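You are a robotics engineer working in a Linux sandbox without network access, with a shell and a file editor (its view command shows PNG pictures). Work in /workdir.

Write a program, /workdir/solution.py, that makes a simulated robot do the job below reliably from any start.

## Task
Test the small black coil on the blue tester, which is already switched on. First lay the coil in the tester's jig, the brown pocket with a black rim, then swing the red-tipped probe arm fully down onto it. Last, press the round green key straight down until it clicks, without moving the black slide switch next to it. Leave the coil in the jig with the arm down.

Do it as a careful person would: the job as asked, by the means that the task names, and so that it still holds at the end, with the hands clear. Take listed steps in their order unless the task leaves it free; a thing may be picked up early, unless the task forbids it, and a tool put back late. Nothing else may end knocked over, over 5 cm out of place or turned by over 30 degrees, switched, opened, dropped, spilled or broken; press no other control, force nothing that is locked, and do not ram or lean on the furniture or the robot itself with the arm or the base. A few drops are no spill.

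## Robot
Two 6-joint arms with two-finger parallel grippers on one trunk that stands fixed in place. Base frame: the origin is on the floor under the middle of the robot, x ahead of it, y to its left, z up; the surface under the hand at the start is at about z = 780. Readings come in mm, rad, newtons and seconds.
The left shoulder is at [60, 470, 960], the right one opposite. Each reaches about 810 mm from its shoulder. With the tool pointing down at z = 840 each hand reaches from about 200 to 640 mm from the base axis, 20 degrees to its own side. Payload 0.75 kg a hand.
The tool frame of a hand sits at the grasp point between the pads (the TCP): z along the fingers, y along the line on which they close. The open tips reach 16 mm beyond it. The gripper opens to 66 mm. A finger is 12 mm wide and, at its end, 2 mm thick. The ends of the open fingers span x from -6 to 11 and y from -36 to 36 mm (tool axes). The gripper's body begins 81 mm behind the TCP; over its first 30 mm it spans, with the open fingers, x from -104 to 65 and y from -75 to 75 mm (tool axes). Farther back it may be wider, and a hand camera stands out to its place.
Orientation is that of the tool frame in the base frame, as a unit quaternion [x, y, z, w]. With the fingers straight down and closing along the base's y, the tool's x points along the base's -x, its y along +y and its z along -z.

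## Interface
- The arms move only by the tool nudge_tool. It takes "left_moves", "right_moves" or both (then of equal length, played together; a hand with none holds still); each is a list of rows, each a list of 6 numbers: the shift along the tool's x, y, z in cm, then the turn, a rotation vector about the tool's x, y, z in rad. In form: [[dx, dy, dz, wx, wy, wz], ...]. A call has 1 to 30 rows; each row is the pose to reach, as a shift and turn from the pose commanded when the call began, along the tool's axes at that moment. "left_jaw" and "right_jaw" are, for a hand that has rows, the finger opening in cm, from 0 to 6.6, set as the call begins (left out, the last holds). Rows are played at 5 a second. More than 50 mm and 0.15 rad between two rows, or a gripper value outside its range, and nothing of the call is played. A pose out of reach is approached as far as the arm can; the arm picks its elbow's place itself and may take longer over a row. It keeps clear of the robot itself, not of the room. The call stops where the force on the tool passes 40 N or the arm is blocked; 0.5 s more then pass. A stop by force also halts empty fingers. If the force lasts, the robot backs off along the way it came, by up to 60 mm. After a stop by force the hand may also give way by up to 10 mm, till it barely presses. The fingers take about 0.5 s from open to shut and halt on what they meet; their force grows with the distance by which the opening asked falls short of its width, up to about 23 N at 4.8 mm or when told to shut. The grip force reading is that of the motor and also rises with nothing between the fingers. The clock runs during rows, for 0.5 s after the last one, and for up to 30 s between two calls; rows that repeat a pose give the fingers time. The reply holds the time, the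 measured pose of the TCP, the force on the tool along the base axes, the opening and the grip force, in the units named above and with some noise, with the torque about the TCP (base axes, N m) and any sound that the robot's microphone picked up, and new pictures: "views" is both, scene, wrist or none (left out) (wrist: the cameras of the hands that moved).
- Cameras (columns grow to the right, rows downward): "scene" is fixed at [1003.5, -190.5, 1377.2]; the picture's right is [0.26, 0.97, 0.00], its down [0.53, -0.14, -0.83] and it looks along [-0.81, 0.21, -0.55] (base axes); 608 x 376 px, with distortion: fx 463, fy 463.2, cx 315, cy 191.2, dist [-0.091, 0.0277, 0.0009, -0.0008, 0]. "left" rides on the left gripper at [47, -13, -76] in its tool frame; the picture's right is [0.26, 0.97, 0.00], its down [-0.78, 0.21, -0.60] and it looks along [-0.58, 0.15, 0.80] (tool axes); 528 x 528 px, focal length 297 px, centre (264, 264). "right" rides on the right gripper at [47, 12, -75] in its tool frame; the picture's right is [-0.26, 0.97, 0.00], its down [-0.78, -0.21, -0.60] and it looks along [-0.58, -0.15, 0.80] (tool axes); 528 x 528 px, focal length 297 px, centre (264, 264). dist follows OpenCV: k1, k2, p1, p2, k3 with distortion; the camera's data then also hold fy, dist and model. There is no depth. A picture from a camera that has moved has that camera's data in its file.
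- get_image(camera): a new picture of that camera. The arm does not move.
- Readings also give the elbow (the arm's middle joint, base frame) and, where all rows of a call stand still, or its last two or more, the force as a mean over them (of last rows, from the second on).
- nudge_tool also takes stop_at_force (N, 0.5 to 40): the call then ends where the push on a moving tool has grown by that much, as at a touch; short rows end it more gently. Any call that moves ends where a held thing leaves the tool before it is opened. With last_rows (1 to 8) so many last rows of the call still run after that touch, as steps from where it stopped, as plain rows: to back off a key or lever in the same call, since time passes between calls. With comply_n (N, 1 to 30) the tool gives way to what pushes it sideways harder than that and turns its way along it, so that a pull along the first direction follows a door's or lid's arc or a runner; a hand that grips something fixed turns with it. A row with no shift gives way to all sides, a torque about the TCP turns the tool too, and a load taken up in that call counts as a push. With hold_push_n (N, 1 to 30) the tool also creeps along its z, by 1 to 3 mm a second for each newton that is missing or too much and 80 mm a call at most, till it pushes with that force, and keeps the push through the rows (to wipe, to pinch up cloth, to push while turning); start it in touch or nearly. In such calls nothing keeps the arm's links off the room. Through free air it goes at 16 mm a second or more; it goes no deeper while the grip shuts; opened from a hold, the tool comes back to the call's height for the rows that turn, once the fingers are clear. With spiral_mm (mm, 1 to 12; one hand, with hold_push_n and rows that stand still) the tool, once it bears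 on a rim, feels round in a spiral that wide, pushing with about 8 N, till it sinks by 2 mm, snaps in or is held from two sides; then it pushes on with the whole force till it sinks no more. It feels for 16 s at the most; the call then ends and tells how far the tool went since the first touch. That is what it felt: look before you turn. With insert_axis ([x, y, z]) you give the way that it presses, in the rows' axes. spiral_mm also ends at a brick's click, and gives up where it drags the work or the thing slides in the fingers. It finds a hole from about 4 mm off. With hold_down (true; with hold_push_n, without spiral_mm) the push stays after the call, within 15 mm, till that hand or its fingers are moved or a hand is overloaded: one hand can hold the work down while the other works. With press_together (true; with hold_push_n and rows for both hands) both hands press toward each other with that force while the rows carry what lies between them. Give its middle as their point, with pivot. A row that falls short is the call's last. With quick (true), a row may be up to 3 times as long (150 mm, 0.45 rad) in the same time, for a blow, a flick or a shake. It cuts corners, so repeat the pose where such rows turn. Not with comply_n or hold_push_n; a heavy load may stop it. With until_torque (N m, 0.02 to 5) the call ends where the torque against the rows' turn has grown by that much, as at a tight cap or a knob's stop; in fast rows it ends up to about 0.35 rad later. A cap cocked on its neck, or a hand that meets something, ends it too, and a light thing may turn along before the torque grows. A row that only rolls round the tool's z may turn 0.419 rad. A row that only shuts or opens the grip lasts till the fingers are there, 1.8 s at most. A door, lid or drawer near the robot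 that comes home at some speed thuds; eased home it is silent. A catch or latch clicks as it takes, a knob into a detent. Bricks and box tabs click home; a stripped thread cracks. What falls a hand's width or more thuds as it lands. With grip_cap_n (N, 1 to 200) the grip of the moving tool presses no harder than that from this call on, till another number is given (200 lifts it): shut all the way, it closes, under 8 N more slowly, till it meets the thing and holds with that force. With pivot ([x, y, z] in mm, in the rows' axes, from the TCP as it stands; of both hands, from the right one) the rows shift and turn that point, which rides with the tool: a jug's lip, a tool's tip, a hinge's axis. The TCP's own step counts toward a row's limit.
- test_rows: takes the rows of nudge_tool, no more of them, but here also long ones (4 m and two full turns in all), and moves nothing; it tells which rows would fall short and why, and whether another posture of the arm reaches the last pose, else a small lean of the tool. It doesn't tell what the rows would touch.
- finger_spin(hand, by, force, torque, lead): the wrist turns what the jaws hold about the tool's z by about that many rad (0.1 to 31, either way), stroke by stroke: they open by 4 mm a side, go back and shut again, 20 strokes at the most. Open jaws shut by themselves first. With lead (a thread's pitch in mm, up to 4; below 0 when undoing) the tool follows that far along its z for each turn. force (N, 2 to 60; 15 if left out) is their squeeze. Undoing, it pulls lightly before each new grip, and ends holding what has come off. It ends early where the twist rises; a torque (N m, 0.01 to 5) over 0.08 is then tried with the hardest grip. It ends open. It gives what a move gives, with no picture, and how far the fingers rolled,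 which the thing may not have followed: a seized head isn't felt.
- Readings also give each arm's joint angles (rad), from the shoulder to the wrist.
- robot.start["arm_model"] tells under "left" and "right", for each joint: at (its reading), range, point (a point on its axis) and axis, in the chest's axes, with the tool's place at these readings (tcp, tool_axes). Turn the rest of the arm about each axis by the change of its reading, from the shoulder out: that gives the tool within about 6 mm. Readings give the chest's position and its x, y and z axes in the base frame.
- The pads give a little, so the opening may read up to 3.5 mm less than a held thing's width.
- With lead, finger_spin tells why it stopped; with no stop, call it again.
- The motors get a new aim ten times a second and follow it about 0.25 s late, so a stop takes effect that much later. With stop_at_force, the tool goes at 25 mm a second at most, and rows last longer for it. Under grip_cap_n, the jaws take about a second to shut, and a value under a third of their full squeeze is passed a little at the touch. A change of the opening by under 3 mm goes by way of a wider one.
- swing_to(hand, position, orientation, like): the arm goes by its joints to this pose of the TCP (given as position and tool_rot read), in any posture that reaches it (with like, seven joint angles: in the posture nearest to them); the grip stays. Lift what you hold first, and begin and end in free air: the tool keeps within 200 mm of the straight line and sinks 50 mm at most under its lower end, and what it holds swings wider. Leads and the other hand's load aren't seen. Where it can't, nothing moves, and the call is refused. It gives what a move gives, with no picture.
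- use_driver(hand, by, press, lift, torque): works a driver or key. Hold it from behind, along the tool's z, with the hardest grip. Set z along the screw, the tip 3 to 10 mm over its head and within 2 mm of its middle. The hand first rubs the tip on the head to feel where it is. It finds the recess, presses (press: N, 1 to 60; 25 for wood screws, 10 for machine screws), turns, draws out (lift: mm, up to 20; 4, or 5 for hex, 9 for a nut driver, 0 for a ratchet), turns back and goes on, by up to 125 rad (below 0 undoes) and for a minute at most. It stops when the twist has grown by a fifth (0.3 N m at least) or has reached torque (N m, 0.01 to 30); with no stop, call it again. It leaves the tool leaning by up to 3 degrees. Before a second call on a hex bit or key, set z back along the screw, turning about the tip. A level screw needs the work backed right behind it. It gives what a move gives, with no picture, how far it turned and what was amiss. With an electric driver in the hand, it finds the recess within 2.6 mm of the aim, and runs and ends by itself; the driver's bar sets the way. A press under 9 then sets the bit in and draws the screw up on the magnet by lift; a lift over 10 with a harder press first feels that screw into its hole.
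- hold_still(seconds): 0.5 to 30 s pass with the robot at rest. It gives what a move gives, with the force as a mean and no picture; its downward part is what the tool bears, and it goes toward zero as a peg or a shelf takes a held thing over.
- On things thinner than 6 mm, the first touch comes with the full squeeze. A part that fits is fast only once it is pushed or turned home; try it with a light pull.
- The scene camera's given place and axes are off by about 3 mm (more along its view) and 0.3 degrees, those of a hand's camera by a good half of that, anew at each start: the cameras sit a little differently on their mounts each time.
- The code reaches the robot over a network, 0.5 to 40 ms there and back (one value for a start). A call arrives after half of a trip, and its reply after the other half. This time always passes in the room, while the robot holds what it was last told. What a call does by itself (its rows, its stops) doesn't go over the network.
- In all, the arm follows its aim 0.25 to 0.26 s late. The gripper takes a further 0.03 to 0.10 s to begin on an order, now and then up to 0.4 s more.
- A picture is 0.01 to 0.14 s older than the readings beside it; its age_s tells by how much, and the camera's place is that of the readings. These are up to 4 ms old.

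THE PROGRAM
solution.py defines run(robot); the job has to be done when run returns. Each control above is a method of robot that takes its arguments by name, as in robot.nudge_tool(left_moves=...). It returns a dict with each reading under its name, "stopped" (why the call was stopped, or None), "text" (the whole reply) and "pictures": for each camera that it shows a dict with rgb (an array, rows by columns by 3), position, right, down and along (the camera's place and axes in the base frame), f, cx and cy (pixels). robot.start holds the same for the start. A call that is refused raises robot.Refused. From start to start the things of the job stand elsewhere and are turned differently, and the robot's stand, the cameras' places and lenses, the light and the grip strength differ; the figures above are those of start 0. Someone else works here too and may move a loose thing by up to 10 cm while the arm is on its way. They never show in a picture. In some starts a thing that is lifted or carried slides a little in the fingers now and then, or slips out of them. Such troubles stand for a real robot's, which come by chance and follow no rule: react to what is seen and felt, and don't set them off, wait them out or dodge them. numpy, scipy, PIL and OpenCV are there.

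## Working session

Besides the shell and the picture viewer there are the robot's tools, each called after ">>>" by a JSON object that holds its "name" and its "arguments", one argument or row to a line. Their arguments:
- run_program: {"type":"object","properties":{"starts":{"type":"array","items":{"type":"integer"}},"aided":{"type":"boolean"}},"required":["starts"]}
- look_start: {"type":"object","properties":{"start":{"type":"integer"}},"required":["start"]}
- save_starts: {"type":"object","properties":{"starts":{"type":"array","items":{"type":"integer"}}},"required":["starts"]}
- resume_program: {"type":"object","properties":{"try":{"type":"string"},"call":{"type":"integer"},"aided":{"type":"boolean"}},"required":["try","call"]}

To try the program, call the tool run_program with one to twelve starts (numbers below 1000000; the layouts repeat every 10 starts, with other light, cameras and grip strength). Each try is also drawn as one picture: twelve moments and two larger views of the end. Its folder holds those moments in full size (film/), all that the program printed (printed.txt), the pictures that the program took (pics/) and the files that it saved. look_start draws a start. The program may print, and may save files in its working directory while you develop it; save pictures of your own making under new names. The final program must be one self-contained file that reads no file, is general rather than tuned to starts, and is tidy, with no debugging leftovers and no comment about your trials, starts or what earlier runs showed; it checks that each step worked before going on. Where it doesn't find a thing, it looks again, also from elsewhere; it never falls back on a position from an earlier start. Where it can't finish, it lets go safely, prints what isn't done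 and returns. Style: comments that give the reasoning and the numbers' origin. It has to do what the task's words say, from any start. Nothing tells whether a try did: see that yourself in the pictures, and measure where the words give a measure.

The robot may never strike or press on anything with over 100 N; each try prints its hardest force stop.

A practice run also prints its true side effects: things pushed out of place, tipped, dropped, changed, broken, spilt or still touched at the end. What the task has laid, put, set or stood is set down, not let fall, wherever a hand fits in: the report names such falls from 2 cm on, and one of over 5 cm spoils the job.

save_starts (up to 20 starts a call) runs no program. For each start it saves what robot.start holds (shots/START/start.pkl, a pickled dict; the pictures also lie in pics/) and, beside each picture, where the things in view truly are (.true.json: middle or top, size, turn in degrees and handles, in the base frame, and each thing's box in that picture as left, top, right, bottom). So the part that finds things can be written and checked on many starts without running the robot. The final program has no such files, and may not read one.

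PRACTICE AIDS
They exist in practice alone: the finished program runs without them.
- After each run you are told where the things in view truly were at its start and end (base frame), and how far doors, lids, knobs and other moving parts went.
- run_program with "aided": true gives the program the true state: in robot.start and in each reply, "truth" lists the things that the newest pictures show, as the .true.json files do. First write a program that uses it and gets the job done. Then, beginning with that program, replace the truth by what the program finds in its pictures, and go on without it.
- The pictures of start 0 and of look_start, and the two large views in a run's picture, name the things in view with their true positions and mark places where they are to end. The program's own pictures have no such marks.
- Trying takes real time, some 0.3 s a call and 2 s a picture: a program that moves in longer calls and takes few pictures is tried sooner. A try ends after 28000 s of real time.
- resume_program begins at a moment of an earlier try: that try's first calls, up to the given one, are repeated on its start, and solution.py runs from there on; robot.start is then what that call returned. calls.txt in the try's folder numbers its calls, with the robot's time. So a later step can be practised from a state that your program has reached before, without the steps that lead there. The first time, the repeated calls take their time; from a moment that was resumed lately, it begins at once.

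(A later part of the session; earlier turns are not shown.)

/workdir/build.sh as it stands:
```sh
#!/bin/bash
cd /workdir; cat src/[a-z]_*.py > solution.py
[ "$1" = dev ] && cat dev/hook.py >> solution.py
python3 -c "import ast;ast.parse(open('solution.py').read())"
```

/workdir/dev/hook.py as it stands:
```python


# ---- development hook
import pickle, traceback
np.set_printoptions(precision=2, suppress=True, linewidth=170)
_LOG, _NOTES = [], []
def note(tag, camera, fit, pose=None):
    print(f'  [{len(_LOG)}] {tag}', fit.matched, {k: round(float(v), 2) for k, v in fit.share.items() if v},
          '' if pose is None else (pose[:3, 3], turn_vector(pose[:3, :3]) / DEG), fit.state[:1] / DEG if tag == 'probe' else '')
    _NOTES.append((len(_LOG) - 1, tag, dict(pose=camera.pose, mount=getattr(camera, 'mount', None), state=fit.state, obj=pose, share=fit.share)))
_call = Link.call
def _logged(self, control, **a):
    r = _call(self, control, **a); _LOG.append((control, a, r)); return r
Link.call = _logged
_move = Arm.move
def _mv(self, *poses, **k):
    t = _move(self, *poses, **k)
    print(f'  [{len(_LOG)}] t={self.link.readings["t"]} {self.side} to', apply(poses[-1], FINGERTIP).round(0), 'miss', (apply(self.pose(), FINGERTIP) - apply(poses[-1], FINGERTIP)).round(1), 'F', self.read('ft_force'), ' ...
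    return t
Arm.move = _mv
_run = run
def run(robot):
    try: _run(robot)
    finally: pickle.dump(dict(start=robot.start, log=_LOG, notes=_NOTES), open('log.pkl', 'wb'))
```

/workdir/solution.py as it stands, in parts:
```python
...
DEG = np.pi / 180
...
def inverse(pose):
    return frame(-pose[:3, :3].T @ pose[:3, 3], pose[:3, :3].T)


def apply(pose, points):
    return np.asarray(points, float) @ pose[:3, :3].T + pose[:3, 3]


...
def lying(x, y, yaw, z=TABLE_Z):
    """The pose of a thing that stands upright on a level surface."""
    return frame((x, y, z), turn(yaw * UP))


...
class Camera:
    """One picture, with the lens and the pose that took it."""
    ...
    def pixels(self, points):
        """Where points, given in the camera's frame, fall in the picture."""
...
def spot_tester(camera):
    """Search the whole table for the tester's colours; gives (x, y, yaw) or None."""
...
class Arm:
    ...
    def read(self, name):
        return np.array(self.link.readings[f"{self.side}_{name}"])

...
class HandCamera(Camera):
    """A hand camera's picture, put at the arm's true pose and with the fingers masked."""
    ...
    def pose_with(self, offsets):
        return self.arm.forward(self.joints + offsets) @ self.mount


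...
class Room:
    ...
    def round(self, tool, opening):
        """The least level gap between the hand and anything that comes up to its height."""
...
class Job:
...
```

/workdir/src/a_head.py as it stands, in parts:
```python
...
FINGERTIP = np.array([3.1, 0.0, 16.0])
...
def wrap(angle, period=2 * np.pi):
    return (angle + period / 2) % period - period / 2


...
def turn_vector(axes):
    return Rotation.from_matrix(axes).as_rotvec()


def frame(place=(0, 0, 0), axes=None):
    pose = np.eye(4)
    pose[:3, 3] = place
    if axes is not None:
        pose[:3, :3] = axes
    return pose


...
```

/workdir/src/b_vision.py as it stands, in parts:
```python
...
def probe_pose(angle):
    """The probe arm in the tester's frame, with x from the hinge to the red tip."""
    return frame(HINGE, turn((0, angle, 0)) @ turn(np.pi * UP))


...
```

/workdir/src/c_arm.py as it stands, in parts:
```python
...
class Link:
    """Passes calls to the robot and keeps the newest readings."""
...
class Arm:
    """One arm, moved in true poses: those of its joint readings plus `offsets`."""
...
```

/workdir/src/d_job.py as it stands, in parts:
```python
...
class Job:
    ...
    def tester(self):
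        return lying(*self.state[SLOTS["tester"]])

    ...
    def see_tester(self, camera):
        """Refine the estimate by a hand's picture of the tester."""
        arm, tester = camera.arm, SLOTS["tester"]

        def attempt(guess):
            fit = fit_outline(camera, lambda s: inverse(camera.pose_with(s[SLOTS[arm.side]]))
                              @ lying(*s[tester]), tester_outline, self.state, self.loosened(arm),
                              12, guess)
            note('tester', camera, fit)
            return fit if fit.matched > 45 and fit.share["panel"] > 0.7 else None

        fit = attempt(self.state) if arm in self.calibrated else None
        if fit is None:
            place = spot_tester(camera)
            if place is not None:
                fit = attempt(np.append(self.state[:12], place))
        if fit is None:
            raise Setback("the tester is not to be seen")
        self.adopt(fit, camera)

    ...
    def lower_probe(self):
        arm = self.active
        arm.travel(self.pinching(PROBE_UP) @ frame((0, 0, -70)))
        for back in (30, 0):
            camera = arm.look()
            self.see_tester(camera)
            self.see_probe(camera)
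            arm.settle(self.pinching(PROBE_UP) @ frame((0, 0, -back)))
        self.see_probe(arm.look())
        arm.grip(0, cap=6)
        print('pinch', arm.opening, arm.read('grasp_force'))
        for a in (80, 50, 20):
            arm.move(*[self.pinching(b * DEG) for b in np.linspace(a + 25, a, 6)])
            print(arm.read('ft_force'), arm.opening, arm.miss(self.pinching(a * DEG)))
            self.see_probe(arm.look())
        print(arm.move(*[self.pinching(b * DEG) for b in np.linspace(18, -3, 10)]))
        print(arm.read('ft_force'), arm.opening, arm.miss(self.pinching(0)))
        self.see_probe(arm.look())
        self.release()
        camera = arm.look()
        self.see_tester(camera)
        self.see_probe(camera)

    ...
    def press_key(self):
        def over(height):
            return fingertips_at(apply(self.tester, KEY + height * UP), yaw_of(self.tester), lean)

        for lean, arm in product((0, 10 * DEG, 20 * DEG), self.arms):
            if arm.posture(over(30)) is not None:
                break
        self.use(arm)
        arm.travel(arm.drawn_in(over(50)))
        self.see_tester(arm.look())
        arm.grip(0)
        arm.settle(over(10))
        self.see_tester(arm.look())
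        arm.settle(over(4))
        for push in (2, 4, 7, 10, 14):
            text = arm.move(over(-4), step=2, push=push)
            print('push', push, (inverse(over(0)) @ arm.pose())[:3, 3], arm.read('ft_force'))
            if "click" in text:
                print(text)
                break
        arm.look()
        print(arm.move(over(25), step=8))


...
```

View /workdir/dev/m.png

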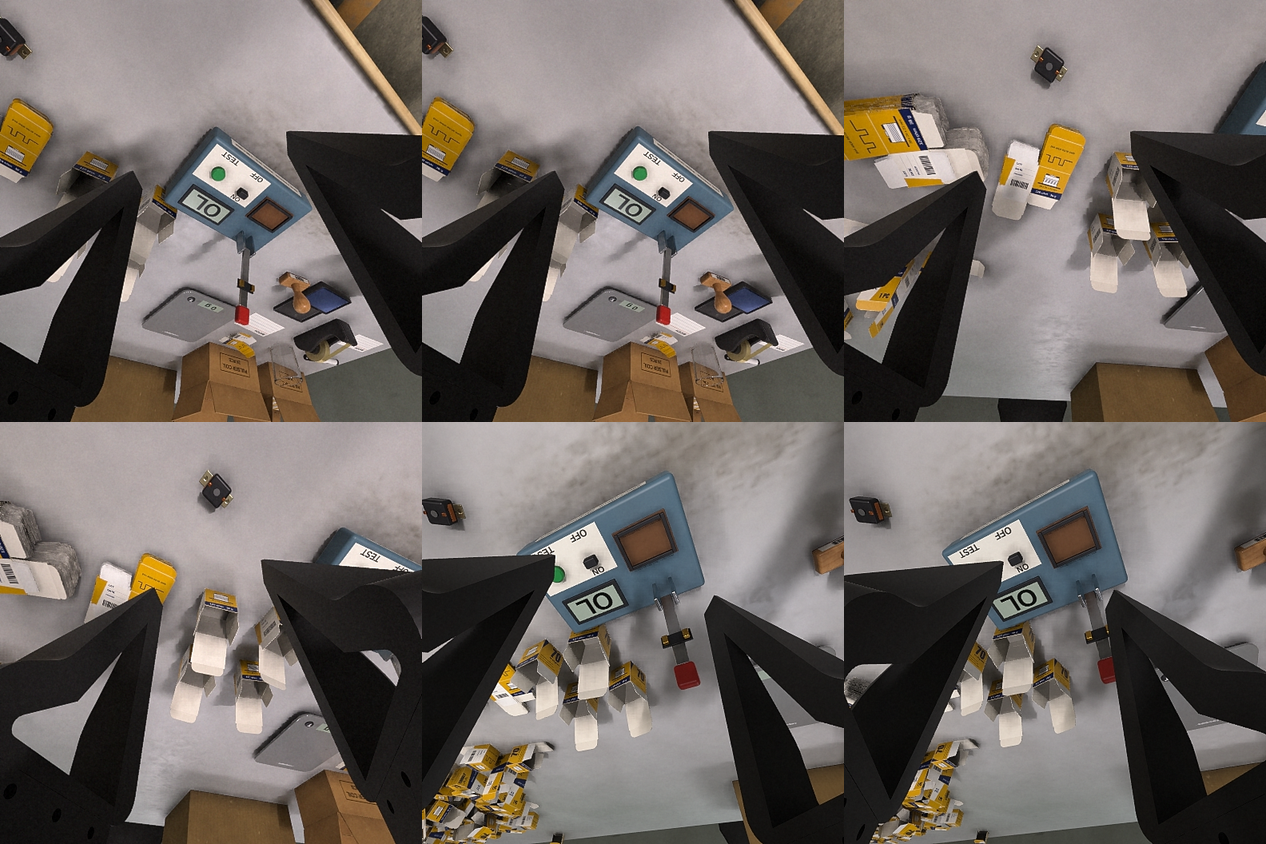

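```bash
cd /workdir && cat > dev/rp.py <<'E'
# replay helpers: exec solution, rebuild cameras from a run's log
import pickle,types,glob,time,sys
exec(open('/workdir/solution.py').read())
def load(run):
    d=pickle.load(open(glob.glob(f'/workdir/runs/{run}*/log.pkl')[0],'rb')); return d
def job_at(d,i,state=None):
    """job with readings as after call i (0-based)"""
    job=Job(types.SimpleNamespace(start=d['start']))
    for c,a,r in d['log'][:i+1]: job.link.readings.update(r)
    if state is not None: job.state[:]=state[:len(job.state)]
    return job
def pic(d,i):
    p=d['log'][i][2]['pictures']; side=list(p)[0]; return side,p[side]
def cam_at(d,i,job,mount=None):
    side,p=pic(d,i)
    if side=='scene': return Camera(p)
    arm=[a for a in job.arms if a.side==side][0]
    c=HandCamera(arm,p)
    if mount is not None: c.mount=mount; c.pose=c.pose_with(arm.offsets)
    return c
COL=dict(panel=(255,0,0),display=(255,0,255),jig=(0,255,0),key=(255,255,0),red=(0,255,255),black=(0,255,0),brass=(255,0,0),copper=(0,128,255))
def draw(rgb,cam,items,sc=2,crop=None,mask=True):
    im=cv2.resize(rgb,None,fx=sc,fy=sc,interpolation=cv2.INTER_CUBIC)
    if mask:
        m=cv2.resize(cam.open,None,fx=sc,fy=sc,interpolation=cv2.INTER_NEAREST)
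        im[(m==0)&(cv2.dilate(m,np.ones((3,3)))>0)]=(0,0,255)
    allp=[]
    for pose,outline in items:
        rel=inverse(cam.pose)@pose
        for kind,pts,_ in outline(rel):
            for p in (cam.pixels(apply(rel,pts))+.5)*sc-.5:
                allp.append(p); cv2.circle(im,tuple(int(v) for v in np.round(p)),1,COL.get(kind,(255,255,255)),-1)
    if crop:
        c=np.clip(np.mean(allp,0),crop/2,np.array(im.shape[1::-1])-crop/2).astype(int); im=im[c[1]-crop//2:c[1]+crop//2,c[0]-crop//2:c[0]+crop//2]
    return im
def sheet(ims,nc,out='/workdir/dev/m.png'):
    h=max(i.shape[0] for i in ims);w=max(i.shape[1] for i in ims)
    M=np.zeros((h*((len(ims)+nc-1)//nc),w*nc,3),np.uint8)
    for k,i in enumerate(ims): M[k//nc*h:k//nc*h+i.shape[0],k%nc*w:k%nc*w+i.shape[1]]=i
    cv2.imwrite(out,M[...,::-1])
E
cat > dev/t1.py <<'E'
exec(open('dev/rp.py').read())
d=load('005')
for i,t,n in d['notes']: print(i,t,(n['state'][:12]/DEG).round(1) if len(n['state'])>12 else '',n['state'][12:15])
st=[n for i,t,n in d['notes'] if i==27][0]['state']
job=job_at(d,42,st); c=cam_at(d,42,job,[n for i,t,n in d['notes'] if i==42][0]['mount'])
pl=spot_tester(c); print(pl)
sheet([draw(pic(d,42)[1]['rgb'],c,[(job.tester,tester_outline)],1),draw(pic(d,42)[1]['rgb'],c,[(lying(*pl),tester_outline)],1)],2)
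E
python3 dev/t1.py
```

```text
4 tester [ 0.   0.   0.   0.   0.   0.  -0.1 -0.3 -0.9 -0.5 -0.2 -1. ] [477.74  65.6    0.01]
6 coil [ 0.   0.   0.   0.   0.   0.  -0.2 -0.3 -0.7 -0.2 -0.5 -1.1] [478.09  66.17   0.  ]
9 coil [ 0.   0.   0.   0.   0.   0.  -0.1 -0.2 -0.3 -0.3 -1.2 -1.1] [479.51  68.09   0.  ]
13 coil [ 0.   0.   0.   0.   0.   0.  -0.1 -0.2 -0.3 -0.3 -1.2 -1.1] [479.51  68.09   0.  ]
13 coil [ 0.   0.   0.   0.   0.   0.  -0.2 -0.  -0.3 -0.  -1.  -1.3] [479.6   68.06   0.  ]
13 coil [ 0.   0.   0.   0.   0.   0.  -0.1 -0.3 -0.2 -0.5 -1.2 -1.1] [479.34  67.92   0.  ]
13 coil [ 0.   0.   0.   0.   0.   0.  -0.1 -0.2 -0.3 -0.3 -1.2 -1.1] [479.51  68.09   0.  ]
13 coil [ 0.   0.   0.   0.   0.   0.  -0.1 -0.2 -0.2 -0.4 -1.2 -1.1] [479.2   68.19   0.  ]
17 coil [ 0.   0.   0.   0.   0.   0.  -0.2 -0.2 -0.2  0.  -1.3 -1.4] [479.64  68.05   0.01]
20 coil [ 0.   0.   0.   0.   0.   0.  -0.3  0.  -0.2  0.3 -1.5 -1.6] [480.24  68.66   0.01]
23 coil [ 0.   0.   0.   0.   0.   0.  -0.4  0.  -0.2  0.5 -1.6 -1.9] [480.38  68.73   0.01]
27 coil [ 0.   0.   0.   0.   0.   0.  -0.4  0.  -0.2  0.6 -1.7 -2. ] [480.41  68.73   0.01]
32 held  []
34 held  []
42 tester [ 3.2  3.9  7.8  7.2 16.1 -6.5 -0.8  0.2 -0.6  0.6 -1.5 -2.1] [485.28  67.17   0.01]
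47 tester [-0.2 -0.6 -0.3  1.3  0.8  3.1 -0.5  0.1 -0.3  0.7 -1.7 -1.7] [482.2   67.51   0.  ]
52 tester [-0.2 -0.4 -0.2  1.2  0.6  3.  -0.5  0.1 -0.3  0.7 -1.7 -1.7] [482.    67.68   0.  ]
57 tester [-0.2 -0.5 -0.2  1.4  0.7  3.4 -0.5  0.1 -0.3  0.7 -1.7 -1.6] [482.19  67.51   0.  ]
[466.   76.    6.2]
```

View /workdir/dev/m.png

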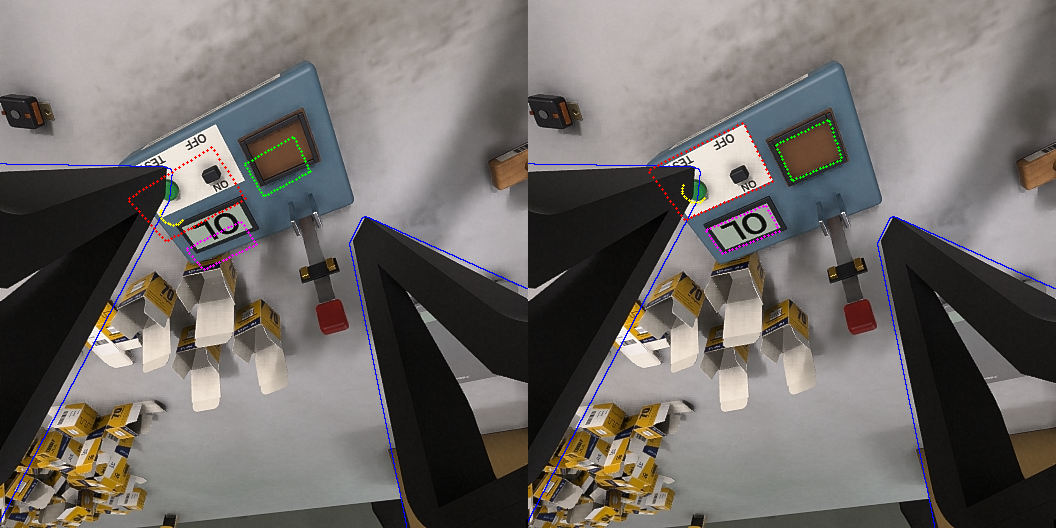

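```bash
cd /workdir && python3 - <<'E'
s=open('src/d_job.py').read()
s=s.replace("""            if place is not None:
                fit = attempt(""","""            if place is not None:
                place[2] = self.state[14] + wrap(place[2] - self.state[14])
                fit = attempt(""")
open('src/d_job.py','w').write(s)
E
./build.sh dev
```

```text
(no output)
```

>>> {"name": "run_program", "arguments": {
  "starts": [0],
  "aided": true
}}

```text
start 0: the program ran to its end; ended at 116 s after 93 calls; force stops 0; side effects: none; picture: runs/006_start0/film.png
truly, at the start (base frame, mm): pulser coil middle [469.0, -238.0, 790.0], turned 68.0 degrees; tester jig top [457.0, 115.0, 822.0], turned -90.0 degrees; probe arm middle [526.0, 115.0, 910.0], turned to 105.0 degrees (shut 0.0, open 105.0); test key middle [447.0, 12.0, 824.0], slid to -0.0 (shut 0.0, open 4.0); tester switch middle [450.0, 55.0, 825.0], slid to 16.0 (shut 0.0, open 16.0); coil tester middle [471.0, 70.0, 818.0], turned -90.0 degrees; label-side dust flap middle [555.0, -38.0, 834.0], turned to -11.5 degrees (shut 90.0, open 0.0); far-side dust flap middle [564.0, -87.0, 834.0], turned to -6.1 degrees (shut 90.0, open 0.0); label-side dust flap middle [566.0, -134.0, 834.0], turned to -11.9 degrees (shut 90.0, open 0.0); lid tuck middle [591.0, -20.0, 873.0], turned to 15.3 degrees (shut 90.0, open 0.0); lid tuck middle [605.0, -106.0, 871.0], turned to 15.3 degrees (shut 90.0, open 0.0); far-side dust flap middle [565.0, 9.0, 834.0], turned to -14.8 degrees (shut 90.0, open 0.0); carton lid middle [586.0, -19.0, 847.0], turned to -14.3 degrees (shut 90.0, open 0.0); carton lid middle [595.0, -107.0, 845.0], turned to -24.4 degrees (shut 90.0, open 0.0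); bottom tuck middle [535.0, -200.0, 789.0], turned to 0.0 degrees (shut 90.0, open 0.0); open carton middle [565.0, -110.0, 802.0], turned -84.0 degrees
truly, at the end (base frame, mm): pulser coil middle [456.0, 116.0, 832.0], turned 89.0 degrees; tester jig top [456.0, 116.0, 822.0], turned -90.0 degrees; probe arm middle [449.0, 116.0, 850.0], turned to -0.0 degrees (shut 0.0, open 105.0); test key middle [447.0, 12.0, 824.0], slid to -0.0 (shut 0.0, open 4.0); lid middle [350.0, 590.0, 990.0], turned -90.0 degrees; water bottle middle [350.0, 590.0, 886.0], turned -90.0 degrees; top far-side dust flap middle [551.0, -348.0, 822.0], turned to 9.0 degrees (shut 90.0, open 0.0); top far-side dust flap middle [552.0, -347.0, 819.0], turned to 4.5 degrees (shut 90.0, open 0.0); top far-side dust flap middle [552.0, -346.0, 815.0], turned to -0.0 degrees (shut 90.0, open 0.0); folding carton middle [561.0, -379.0, 821.0], turned 19.0 degrees; folding carton middle [560.0, -379.0, 819.0], turned 16.0 degrees; top far-side dust flap middle [548.0, -352.0, 804.0], turned to -0.0 degrees (shut 90.0, open 0.0); folding carton middle [559.0, -378.0, 816.0], turned 16.0 degrees; folding carton middle [559.0, -380.0, 814.0], turned 16.0 degrees; folding carton middle [559.0, -381.0, 811.0], turned 18.0 degrees; folding carton middle [559.0, -382.0, 805.0], turned 21.0 degrees
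truly, parts that move: probe arm turns from 0 (shut) to 105 (open) degrees: 105 at the start, -0.2 to 105 on the way, -0 at the end; test key slides from 0 (shut) to 4 (open) mm: -0 at the start, -0 to 4 on the way, -0 at the end; tester switch slides from 0 (shut) to 16 (open) mm: 16 at the start, 16 to 16 on the way, 16 at the end; label-side dust flap turns from 90 (shut) to 0 (open) degrees: -11.5 at the start, -11.5 to -11.5 on the way, -11.5 at the end; far-side dust flap turns from 90 (shut) to 0 (open) degrees: -6.1 at the start, -6.1 to -6.1 on the way, -6.1 at the end; label-side dust flap turns from 90 (shut) to 0 (open) degrees: -11.9 at the start, -11.9 to -11.9 on the way, -11.9 at the end; lid tuck turns from 90 (shut) to 0 (open) degrees: 15.3 at the start, 15.3 to 15.3 on the way, 15.3 at the end; lid tuck turns from 90 (shut) to 0 (open) degrees: 15.3 at the start, 15.3 to 15.3 on the way, 15.3 at the end
ester 110 {'panel': 0.98, 'display': 1.0, 'jig': 0.54, 'key': 0.69}  
  [81] probe 30 {'red': 0.67}  [-1.31]
  [82] t=98.9 left to [452.  18. 876.] miss [1.  2.4 1.1] F [-12.6  20.   -1.2] w 36.0
  [83] tester 121 {'panel': 1.0, 'display': 0.89, 'jig': 0.4, 'key': 0.44}  
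  [85] t=102.5 left to [458.  10. 836.] miss [ 0.6 -0.3  2.1] F [-14.7  20.8   1.3] w 0.0
  [86] t=103.3 left to [458.  10. 836.] miss [0.5 0.4 1. ] F [  9.  -12.7   2.7] w 0.0
  [87] tester 70 {'panel': 0.87, 'display': 0.87, 'jig': 0.59, 'key': 0.25}  
  [88] t=104.1 left to [457.  10. 830.] miss [0.6 0.  0.8] F [ 5.9 -8.4  4.3] w 0.0
  [89] t=105.6 left to [457.  10. 822.] miss [0.6 0.4 5.4] F [-3.   4.1 11.4] w 0.0
push 2 [ 0.97 -0.41 -1.08] [-3.   4.1 11.4]
t: 105.6
left_position: [444.1, 19.7, 836.1]
left_tool_rot: [0.986, -0.026, 0.165, -0.025]
left_ft_force: [-3.0, 4.1, 11.4]
left_torque: [0.18, 0.14, 0.08]
left_gripper_width: 0.0
left_grasp_force: 18.5
left_joint angles: [0.963, 0.88, 0.0, 0.962, -0.325, 1.159, -2.122]
left_elbow: [214.0, 249.1, 1105.1]
right_position: [297.4, -376.0, 1004.2]
right_tool_rot: [-0.182, 0.983, 0.015, -0.004]
right_ft_force: [1.4, 0.8, -1.1]
right_torque: [-0.01, -0.01, 0.01]
right_gripper_width: 36.0
right_grasp_force: 0.0
right_joint angles: [0.353, -0.321, 0.0, 2.093, 0.031, 1.375, -0.019]
right_elbow: [23.9, -483.0, 1263.1]
left joints allow a turn about the tool's z of: [0.873, -5.061]
chest position: [-0.2, 0.2, 960.0]
chest axes: [[1.0, 0.0, 0.0002], [0.0, 1.0, -0.0001], [-0.0002, 0.0001, 1.0]]
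heard: click
  [91] t=107.0 left to [457.  10. 852.] miss [ 0.5 -3.3  6.9] F [ 0.6 -0.1 -8. ] w 0.0
t: 107.0
left_position: [444.0, 15.8, 866.4]
left_tool_rot: [0.986, -0.024, 0.165, -0.019]
left_ft_force: [0.6, -0.1, -8.0]
left_torque: [-0.17, -0.2, -0.04]
left_gripper_width: 0.0
left_grasp_force: 18.5
left_joint angles: [0.965, 0.852, 0.0, 0.913, -0.307, 1.222, -2.143]
left_elbow: [211.0, 252.1, 1113.0]
right_position: [297.4, -376.0, 1004.2]
right_tool_rot: [-0.182, 0.983, 0.015, -0.004]
right_ft_force: [0.9, 0.6, -1.1]
right_torque: [0.01, 0.01, 0.03]
right_gripper_width: 36.0
right_grasp_force: 0.0
right_joint angles: [0.353, -0.321, 0.0, 2.093, 0.031, 1.375, -0.019]
right_elbow: [23.9, -483.0, 1263.1]
left joints allow a turn about the tool's z of: [0.873, -5.061]
chest position: [-0.0, 0.2, 960.0]
chest axes: [[1.0, 0.0, 0.0], [0.0, 1.0, 0.0], [0.0, 0.0, 1.0]]
  [93] t=116.1 left to [300. 376. 985.] miss [-0.1  2.2  1.4] F [10.6 -5.5  2.7] w 0.0
```

```bash
cd /workdir && grep -v -E '^(t:|left_|right_|chest)' runs/006_start0/printed.txt | sed -n '38,130p'; grep -n heard runs/006_start0/printed.txt; cat runs/006_start0/calls.txt | tail -45 | cut -c1-160
```

```text
  [47] held 50 {'black': 0.89, 'brass': 1.0, 'copper': 1.29} (array([-0.06,  0.58, 26.41]), array([-115.73,  115.67,  -20.17])) 
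  [48] t=65.2 left to [465. 114. 859.] miss [-1.9 -1.  -1.7] F [ 13.9 -16.3  -2.8] w 22.4
  [49] held 40 {'black': 0.82, 'brass': 0.2, 'copper': 1.0} (array([-0.61,  0.65, 27.88]), array([-116.15,  117.02,  -20.87])) 
  [49] tester 103 {'panel': 1.0, 'display': 0.96, 'jig': 0.82, 'key': 0.88}  
  [50] t=66.4 left to [467. 114. 844.] miss [1.  1.3 1. ] F [ 2.4 -4.   4.8] w 22.4
  [51] t=67.2 left to [467. 114. 844.] miss [ 0.6  1.5 -1. ] F [-11.6  14.5   0.1] w 22.4
  [52] t=67.9 left to [467. 114. 844.] miss [ 2.  -0.8  3.4] F [-2.4  1.9 -5.6] w 22.4
  [53] held 42 {'black': 0.72, 'brass': 0.5, 'copper': 1.43} (array([-1.48,  0.84, 28.36]), array([-113.89,  115.68,  -21.93])) 
  [53] tester 77 {'panel': 1.0, 'display': 1.0, 'jig': 0.45, 'key': 0.86}  
  [54] t=68.8 left to [468. 114. 845.] miss [-2.3  0.7 -3.4] F [ 14.5 -15.3  -3.7] w 22.4
  [55] t=69.6 left to [468. 114. 845.] miss [-0.2 -1.3  0. ] F [-1.3  0.1 -7.6] w 22.4
  [56] held 41 {'black': 0.75, 'brass': 0.25, 'copper': 1.29} (array([-1.55,  0.76, 28.33]), array([-113.88,  115.33,  -22.01])) 
  [56] tester 82 {'panel': 1.0, 'display': 0.97, 'jig': 0.41, 'key': 0.75}  
  [57] t=71.0 left to [468. 114. 833.] miss [-1.7  1.4  0.2] F [ 1.  -2.6  6.8] w 22.4
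  [58] held 39 {'black': 0.81, 'brass': 0.38, 'copper': 1.0} (array([-1.85,  0.66, 28.61]), array([-113.62,  115.58,  -22.54])) 
  [58] tester 67 {'panel': 1.0, 'display': 0.96, 'jig': 0.44, 'key': 0.78}  
seated at [ 0.86  1.93 -2.29]
  [60] t=74.4 left to [467. 116. 877.] miss [ 1.1 -1.6  1.1] F [-2.2  1.2 -8.2] w 35.6
  [61] tester 119 {'panel': 1.03, 'display': 1.0, 'jig': 0.77, 'key': 0.8}  
  [61] jig 56 {'black': 0.65, 'brass': 0.41, 'copper': 0.95} (array([469.21, 114.02, 822.04]), array([-1.21, -3.76, 87.37])) 
  [62] t=76.9 left to [496. 112. 980.] miss [-1.   1.8 -1.2] F [ 12.  -15.3  -0.6] w 35.6
  [63] tester 103 {'panel': 1.0, 'display': 1.0, 'jig': 0.9}  
  [63] probe 33 {'red': 0.73}  [104.03]
  [64] t=78.6 left to [526. 112. 955.] miss [ 0.2 -2.3  1.8] F [-11.2  12.9   0.1] w 35.6
  [65] t=79.5 left to [526. 112. 955.] miss [0.7 2.  0.1] F [ 11.  -14.2  -1.3] w 35.6
  [66] t=80.2 left to [526. 112. 955.] miss [ 0.3  1.3 -1. ] F [ 2.1 -2.9 -6.4] w 35.6
  [67] tester 100 {'panel': 1.0, 'display': 1.0, 'jig': 0.88}  
  [67] probe 33 {'red': 0.73}  [104.32]
  [68] t=81.6 left to [549. 112. 935.] miss [-1.1 -0.7 -0. ] F [-13.   11.8   1.4] w 35.6
  [69] probe 30 {'red': 0.67}  [104.07]
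pinch 17.8 5.8
  [71] t=86.4 left to [509. 113. 937.] miss [ 0.1  0.3 -0.3] F [ 9.1 -7.1 -5.3] w 17.8
[ 9.1 -7.1 -5.3] 17.8 0.44089572669898364
  [72] probe 34 {'red': 1.0}  [77.88]
  [73] t=88.3 left to [466. 113. 916.] miss [2.3 0.2 0.2] F [-10.    9.6  -3. ] w 17.8
[-10.    9.6  -3. ] 17.8 2.27400499223337
  [74] probe 12 {'red': 0.39}  [42.72]
  [75] t=90.2 left to [438. 113. 877.] miss [ 0.9 -0.3 -1.5] F [-11.1  13.4  -2. ] w 17.8
[-11.1  13.4  -2. ] 17.8 1.7429855223973958
  [76] probe 26 {'red': 0.79}  [12.26]
  [77] t=93.0 left to [432. 113. 841.] miss [-0.4 -0.3  3.6] F [-12.6  12.7   3.1] w 18.2
left joints allow a turn about the tool's z of: [0.524, -5.411]
heard: thud
[-12.6  12.7   3.1] 18.2 1.249247280826517
  [78] probe 16 {'red': 0.46}  [-1.88]
  [80] t=96.4 left to [430. 113. 885.] miss [ 0.6 -0.  -1.5] F [-0.9  1.  -8.3] w 36.0
  [81] tester 110 {'panel': 0.98, 'display': 1.0, 'jig': 0.54, 'key': 0.69}  
  [81] probe 30 {'red': 0.67}  [-1.31]
  [82] t=98.9 left to [452.  18. 876.] miss [1.  2.4 1.1] F [-12.6  20.   -1.2] w 36.0
  [83] tester 121 {'panel': 1.0, 'display': 0.89, 'jig': 0.4, 'key': 0.44}  
  [85] t=102.5 left to [458.  10. 836.] miss [ 0.6 -0.3  2.1] F [-14.7  20.8   1.3] w 0.0
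  [86] t=103.3 left to [458.  10. 836.] miss [0.5 0.4 1. ] F [  9.  -12.7   2.7] w 0.0
  [87] tester 70 {'panel': 0.87, 'display': 0.87, 'jig': 0.59, 'key': 0.25}  
  [88] t=104.1 left to [457.  10. 830.] miss [0.6 0.  0.8] F [ 5.9 -8.4  4.3] w 0.0
  [89] t=105.6 left to [457.  10. 822.] miss [0.6 0.4 5.4] F [-3.   4.1 11.4] w 0.0
push 2 [ 0.97 -0.41 -1.08] [-3.   4.1 11.4]
left joints allow a turn about the tool's z of: [0.873, -5.061]
heard: click
  [91] t=107.0 left to [457.  10. 852.] miss [ 0.5 -3.3  6.9] F [ 0.6 -0.1 -8. ] w 0.0
left joints allow a turn about the tool's z of: [0.873, -5.061]
  [93] t=116.1 left to [300. 376. 985.] miss [-0.1  2.2  1.4] F [10.6 -5.5  2.7] w 0.0
99:heard: thud
133:heard: click
49 65.2 s get_image
50 66.4 s nudge_tool
51 67.2 s nudge_tool
52 67.9 s nudge_tool
53 67.9 s get_image
54 68.8 s nudge_tool
55 69.6 s nudge_tool
56 69.6 s get_image
57 71.0 s nudge_tool
58 71.0 s get_image
59 73.0 s nudge_tool
60 74.4 s nudge_tool
61 74.4 s get_image
62 76.9 s nudge_tool
63 76.9 s get_image
64 78.6 s nudge_tool
65 79.5 s nudge_tool
66 80.2 s nudge_tool
67 80.3 s get_image
68 81.6 s nudge_tool
69 81.6 s get_image
70 84.7 s nudge_tool
71 86.4 s nudge_tool
72 86.4 s get_image
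73 88.3 s nudge_tool
74 88.3 s get_image
75 90.2 s nudge_tool
76 90.2 s get_image
77 93.0 s nudge_tool
78 93.0 s get_image
79 95.0 s nudge_tool
80 96.4 s nudge_tool
81 96.4 s get_image
82 98.9 s nudge_tool
83 99.0 s get_image
84 101.0 s nudge_tool
85 102.5 s nudge_tool
86 103.3 s nudge_tool
87 103.3 s get_image
88 104.1 s nudge_tool
89 105.6 s nudge_tool
90 105.7 s get_image
91 107.0 s nudge_tool
92 111.6 s nudge_tool
93 116.1 s nudge_tool
```

View /workdir/runs/006_start0/film.png

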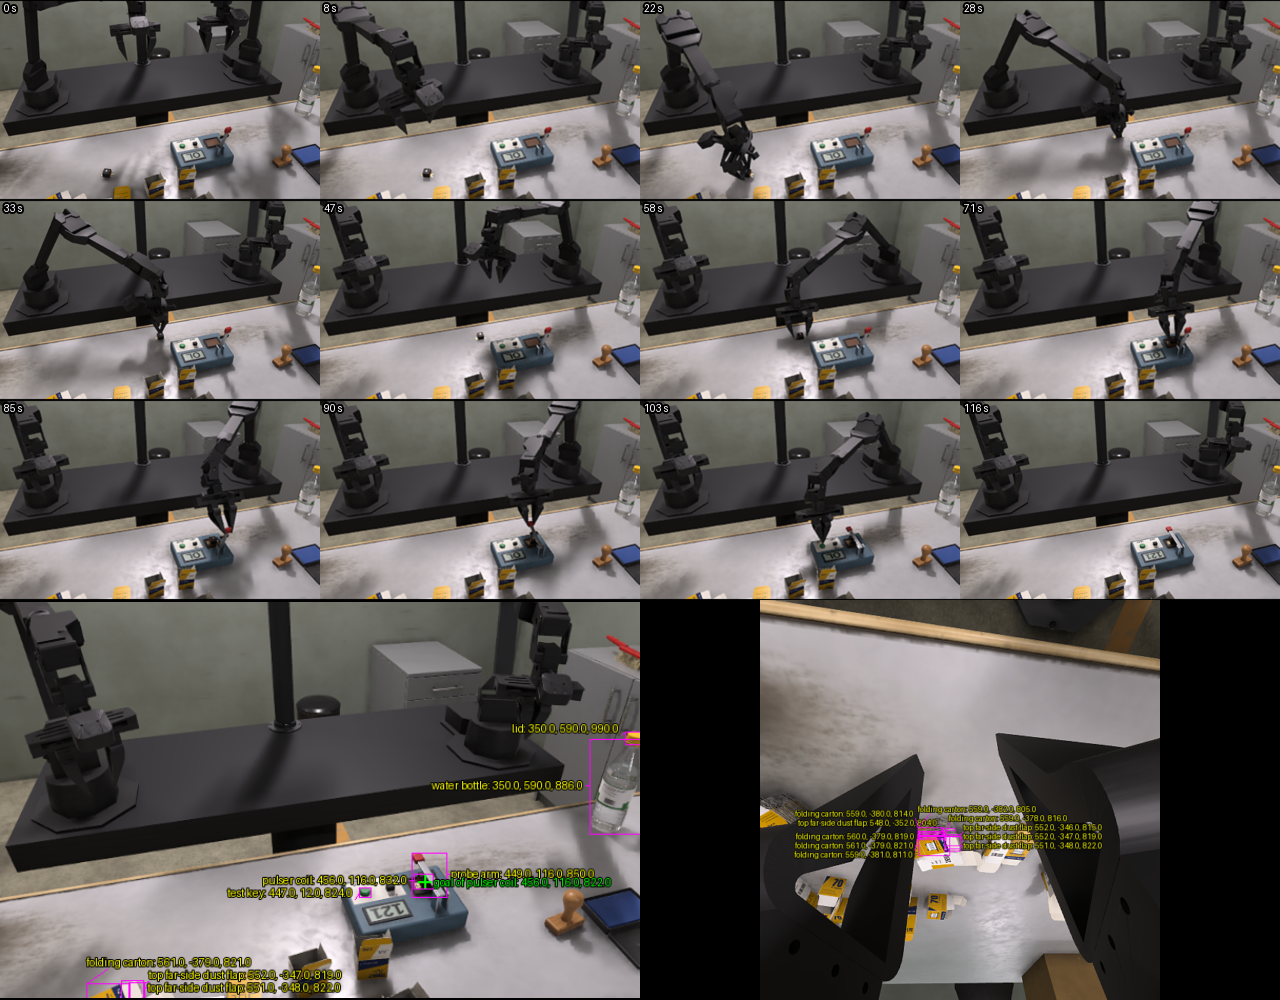

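```bash
cd /workdir && cat > dev/ov.py <<'E'
# overlay the logged fits: ov.py RUN first last [scale] [crop]
exec(open('/workdir/dev/rp.py').read())
d=load(sys.argv[1]); a,b=int(sys.argv[2]),int(sys.argv[3]); sc=float(sys.argv[4]) if len(sys.argv)>4 else 1; crop=int(sys.argv[5]) if len(sys.argv)>5 else None
ims=[]; state=np.zeros(15)
for i,(c,args,r) in enumerate(d['log']):
    ns=[(t,n) for k,t,n in d['notes'] if k==i]
    for t,n in ns:
        if t in('tester','coil','jig'): state=n['state'][:15]
    if c!='get_image' or not a<=i+1<=b: continue
    job=job_at(d,i,state); cam=cam_at(d,i,job,ns[-1][1]['mount'] if ns else None); items=[]
    for t,n in ns:
        if t=='tester': items.append((job.tester,tester_outline))
        if t in('coil','jig'): items.append((n['obj'],coil_outline))
        if t=='held': items.append((cam.pose@inverse(cam.mount)@n['obj'],coil_outline))
        if t=='probe': items.append((job.tester@probe_pose(n['state'][0])@frame(n['state'][1:4]),red_tip_outline))
    im=draw(pic(d,i)[1]['rgb'],cam,items,sc,crop if items else None)
    if crop and not items: im=cv2.resize(im,(crop,crop))
    cv2.putText(im,str(i+1),(5,20),0,.7,(255,255,0),2); ims.append(im)
sheet(ims,min(len(ims),int(sys.argv[6]) if len(sys.argv)>6 else 3))
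E
python3 dev/ov.py 006 38 62 1
```

```text
(no output)
```

View /workdir/dev/m.png

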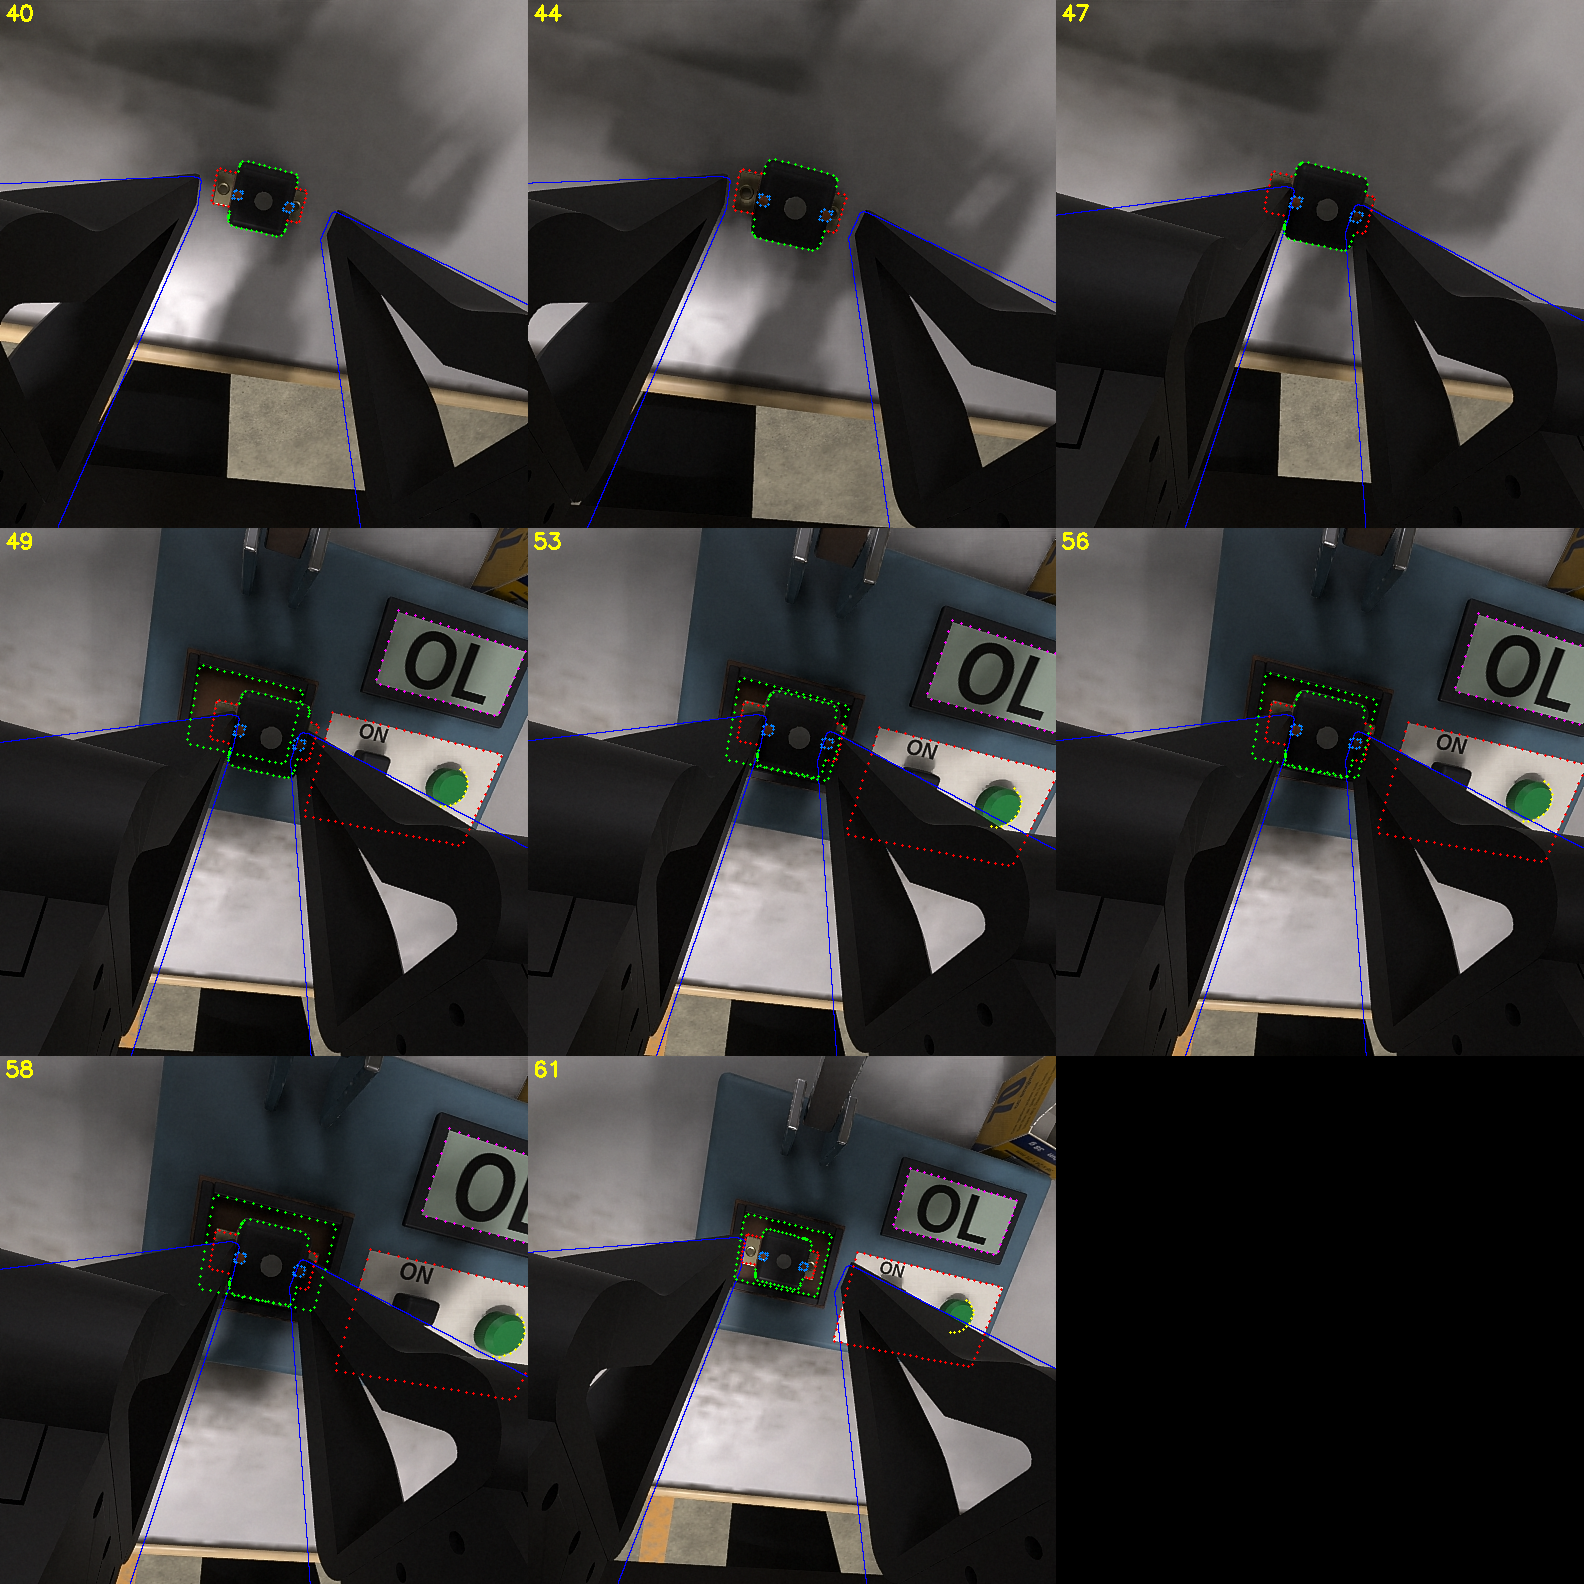

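```bash
cd /workdir && python3 dev/ov.py 006 63 93 0.75 0 4
```

```text
(no output)
```

View /workdir/dev/m.png

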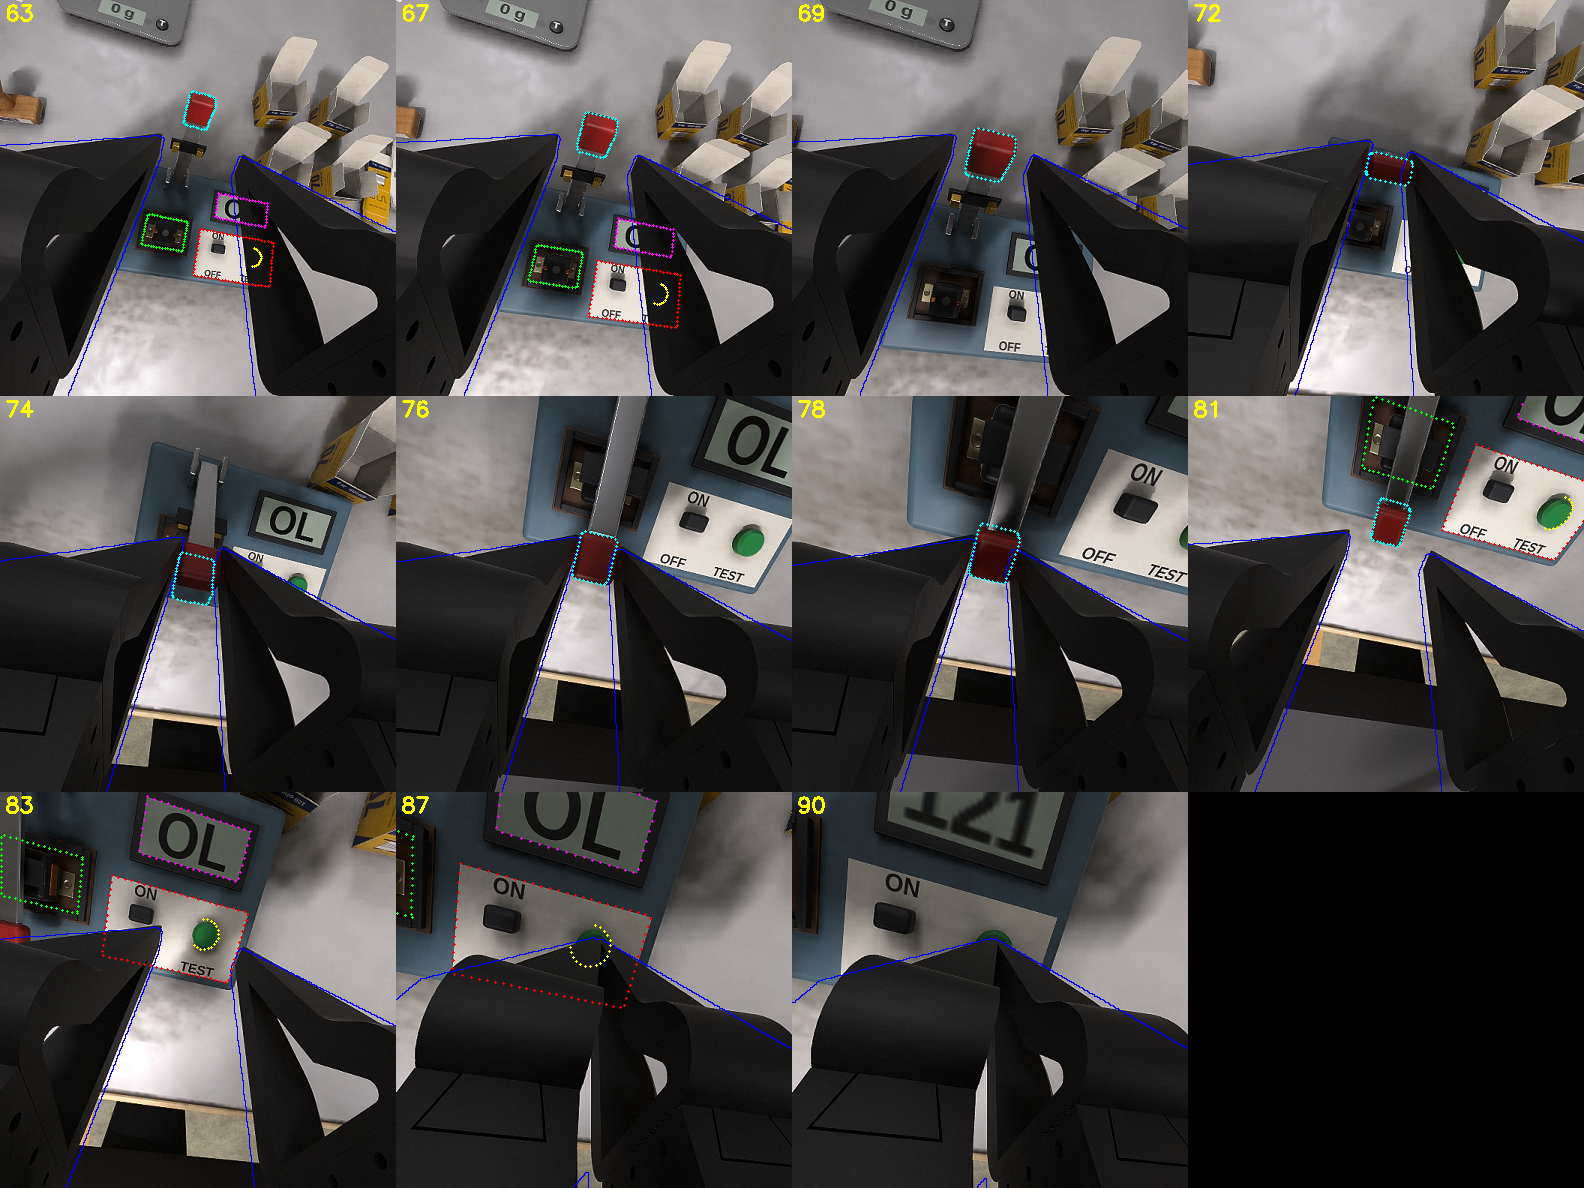

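```bash
cd /workdir && cat > dev/hook.py <<'E'


# ---- development hook
import pickle, traceback, builtins
np.set_printoptions(precision=2, suppress=True, linewidth=170)
_LOG, _NOTES, _TXT = [], [], []
def _p(*a): _TXT.append(' '.join(str(x) for x in a))
def print(*a): _p('>>', *a)
def note(tag, camera, fit, pose=None):
    _p(f'  [{len(_LOG)}] {tag}', fit.matched, {k: round(float(v), 2) for k, v in fit.share.items() if v},
          '' if pose is None else (pose[:3, 3], turn_vector(pose[:3, :3]) / DEG), fit.state[:1] / DEG if tag == 'probe' else '')
    _NOTES.append((len(_LOG) - 1, tag, dict(pose=camera.pose, mount=getattr(camera, 'mount', None), state=fit.state, obj=pose, share=fit.share)))
_call = Link.call
def _logged(self, control, **a):
    r = _call(self, control, **a); _LOG.append((control, a, r))
    extra = [l for l in r['text'].split('\n') if not l.startswith(('t:', 'left', 'right', 'chest'))] if control != 'get_image' else []
    if extra or r['stopped']: _p(f'  [{len(_LOG)}] !!', r['stopped'], extra)
    return r
Link.call = _logged
_move = Arm.move
def _mv(self, *poses, **k):
    try: return _move(self, *poses, **k)
    finally: _p(f'  [{len(_LOG)}] t={self.link.readings["t"]} {self.side} to', apply(poses[-1], FINGERTIP).round(0), 'miss', (apply(self.pose(), FINGERTIP) - apply(poses[-1], FINGERTIP)).round(1), 'F', self.read('ft_force'), 'w', self.opening)
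Arm.move = _mv
_run = run
def run(robot):
    try: _run(robot)
    except Exception: _p(traceback.format_exc()); builtins.print('EXC', traceback.format_exc()[-300:])
    finally:
        pickle.dump(dict(start=robot.start, log=_LOG, notes=_NOTES), open('log.pkl', 'wb'))
        open('log.txt', 'w').write('\n'.join(_TXT) + '\n')
E
sed -i 's/print(arm.move(\*\[self.pinching(b \* DEG) for b in np.linspace(18, -3, 10)\]))/arm.move(*[self.pinching(b * DEG) for b in [18, 15, 12, 9, 7, 6, 5, 4, 3, 2, 1, 0, -1, -2, -3]])/; s/print(arm.move(over(25), step=8))/arm.move(over(25), step=8)/; /^                print(text)$/d' src/d_job.py; ./build.sh dev
```

```text
(no output)
```

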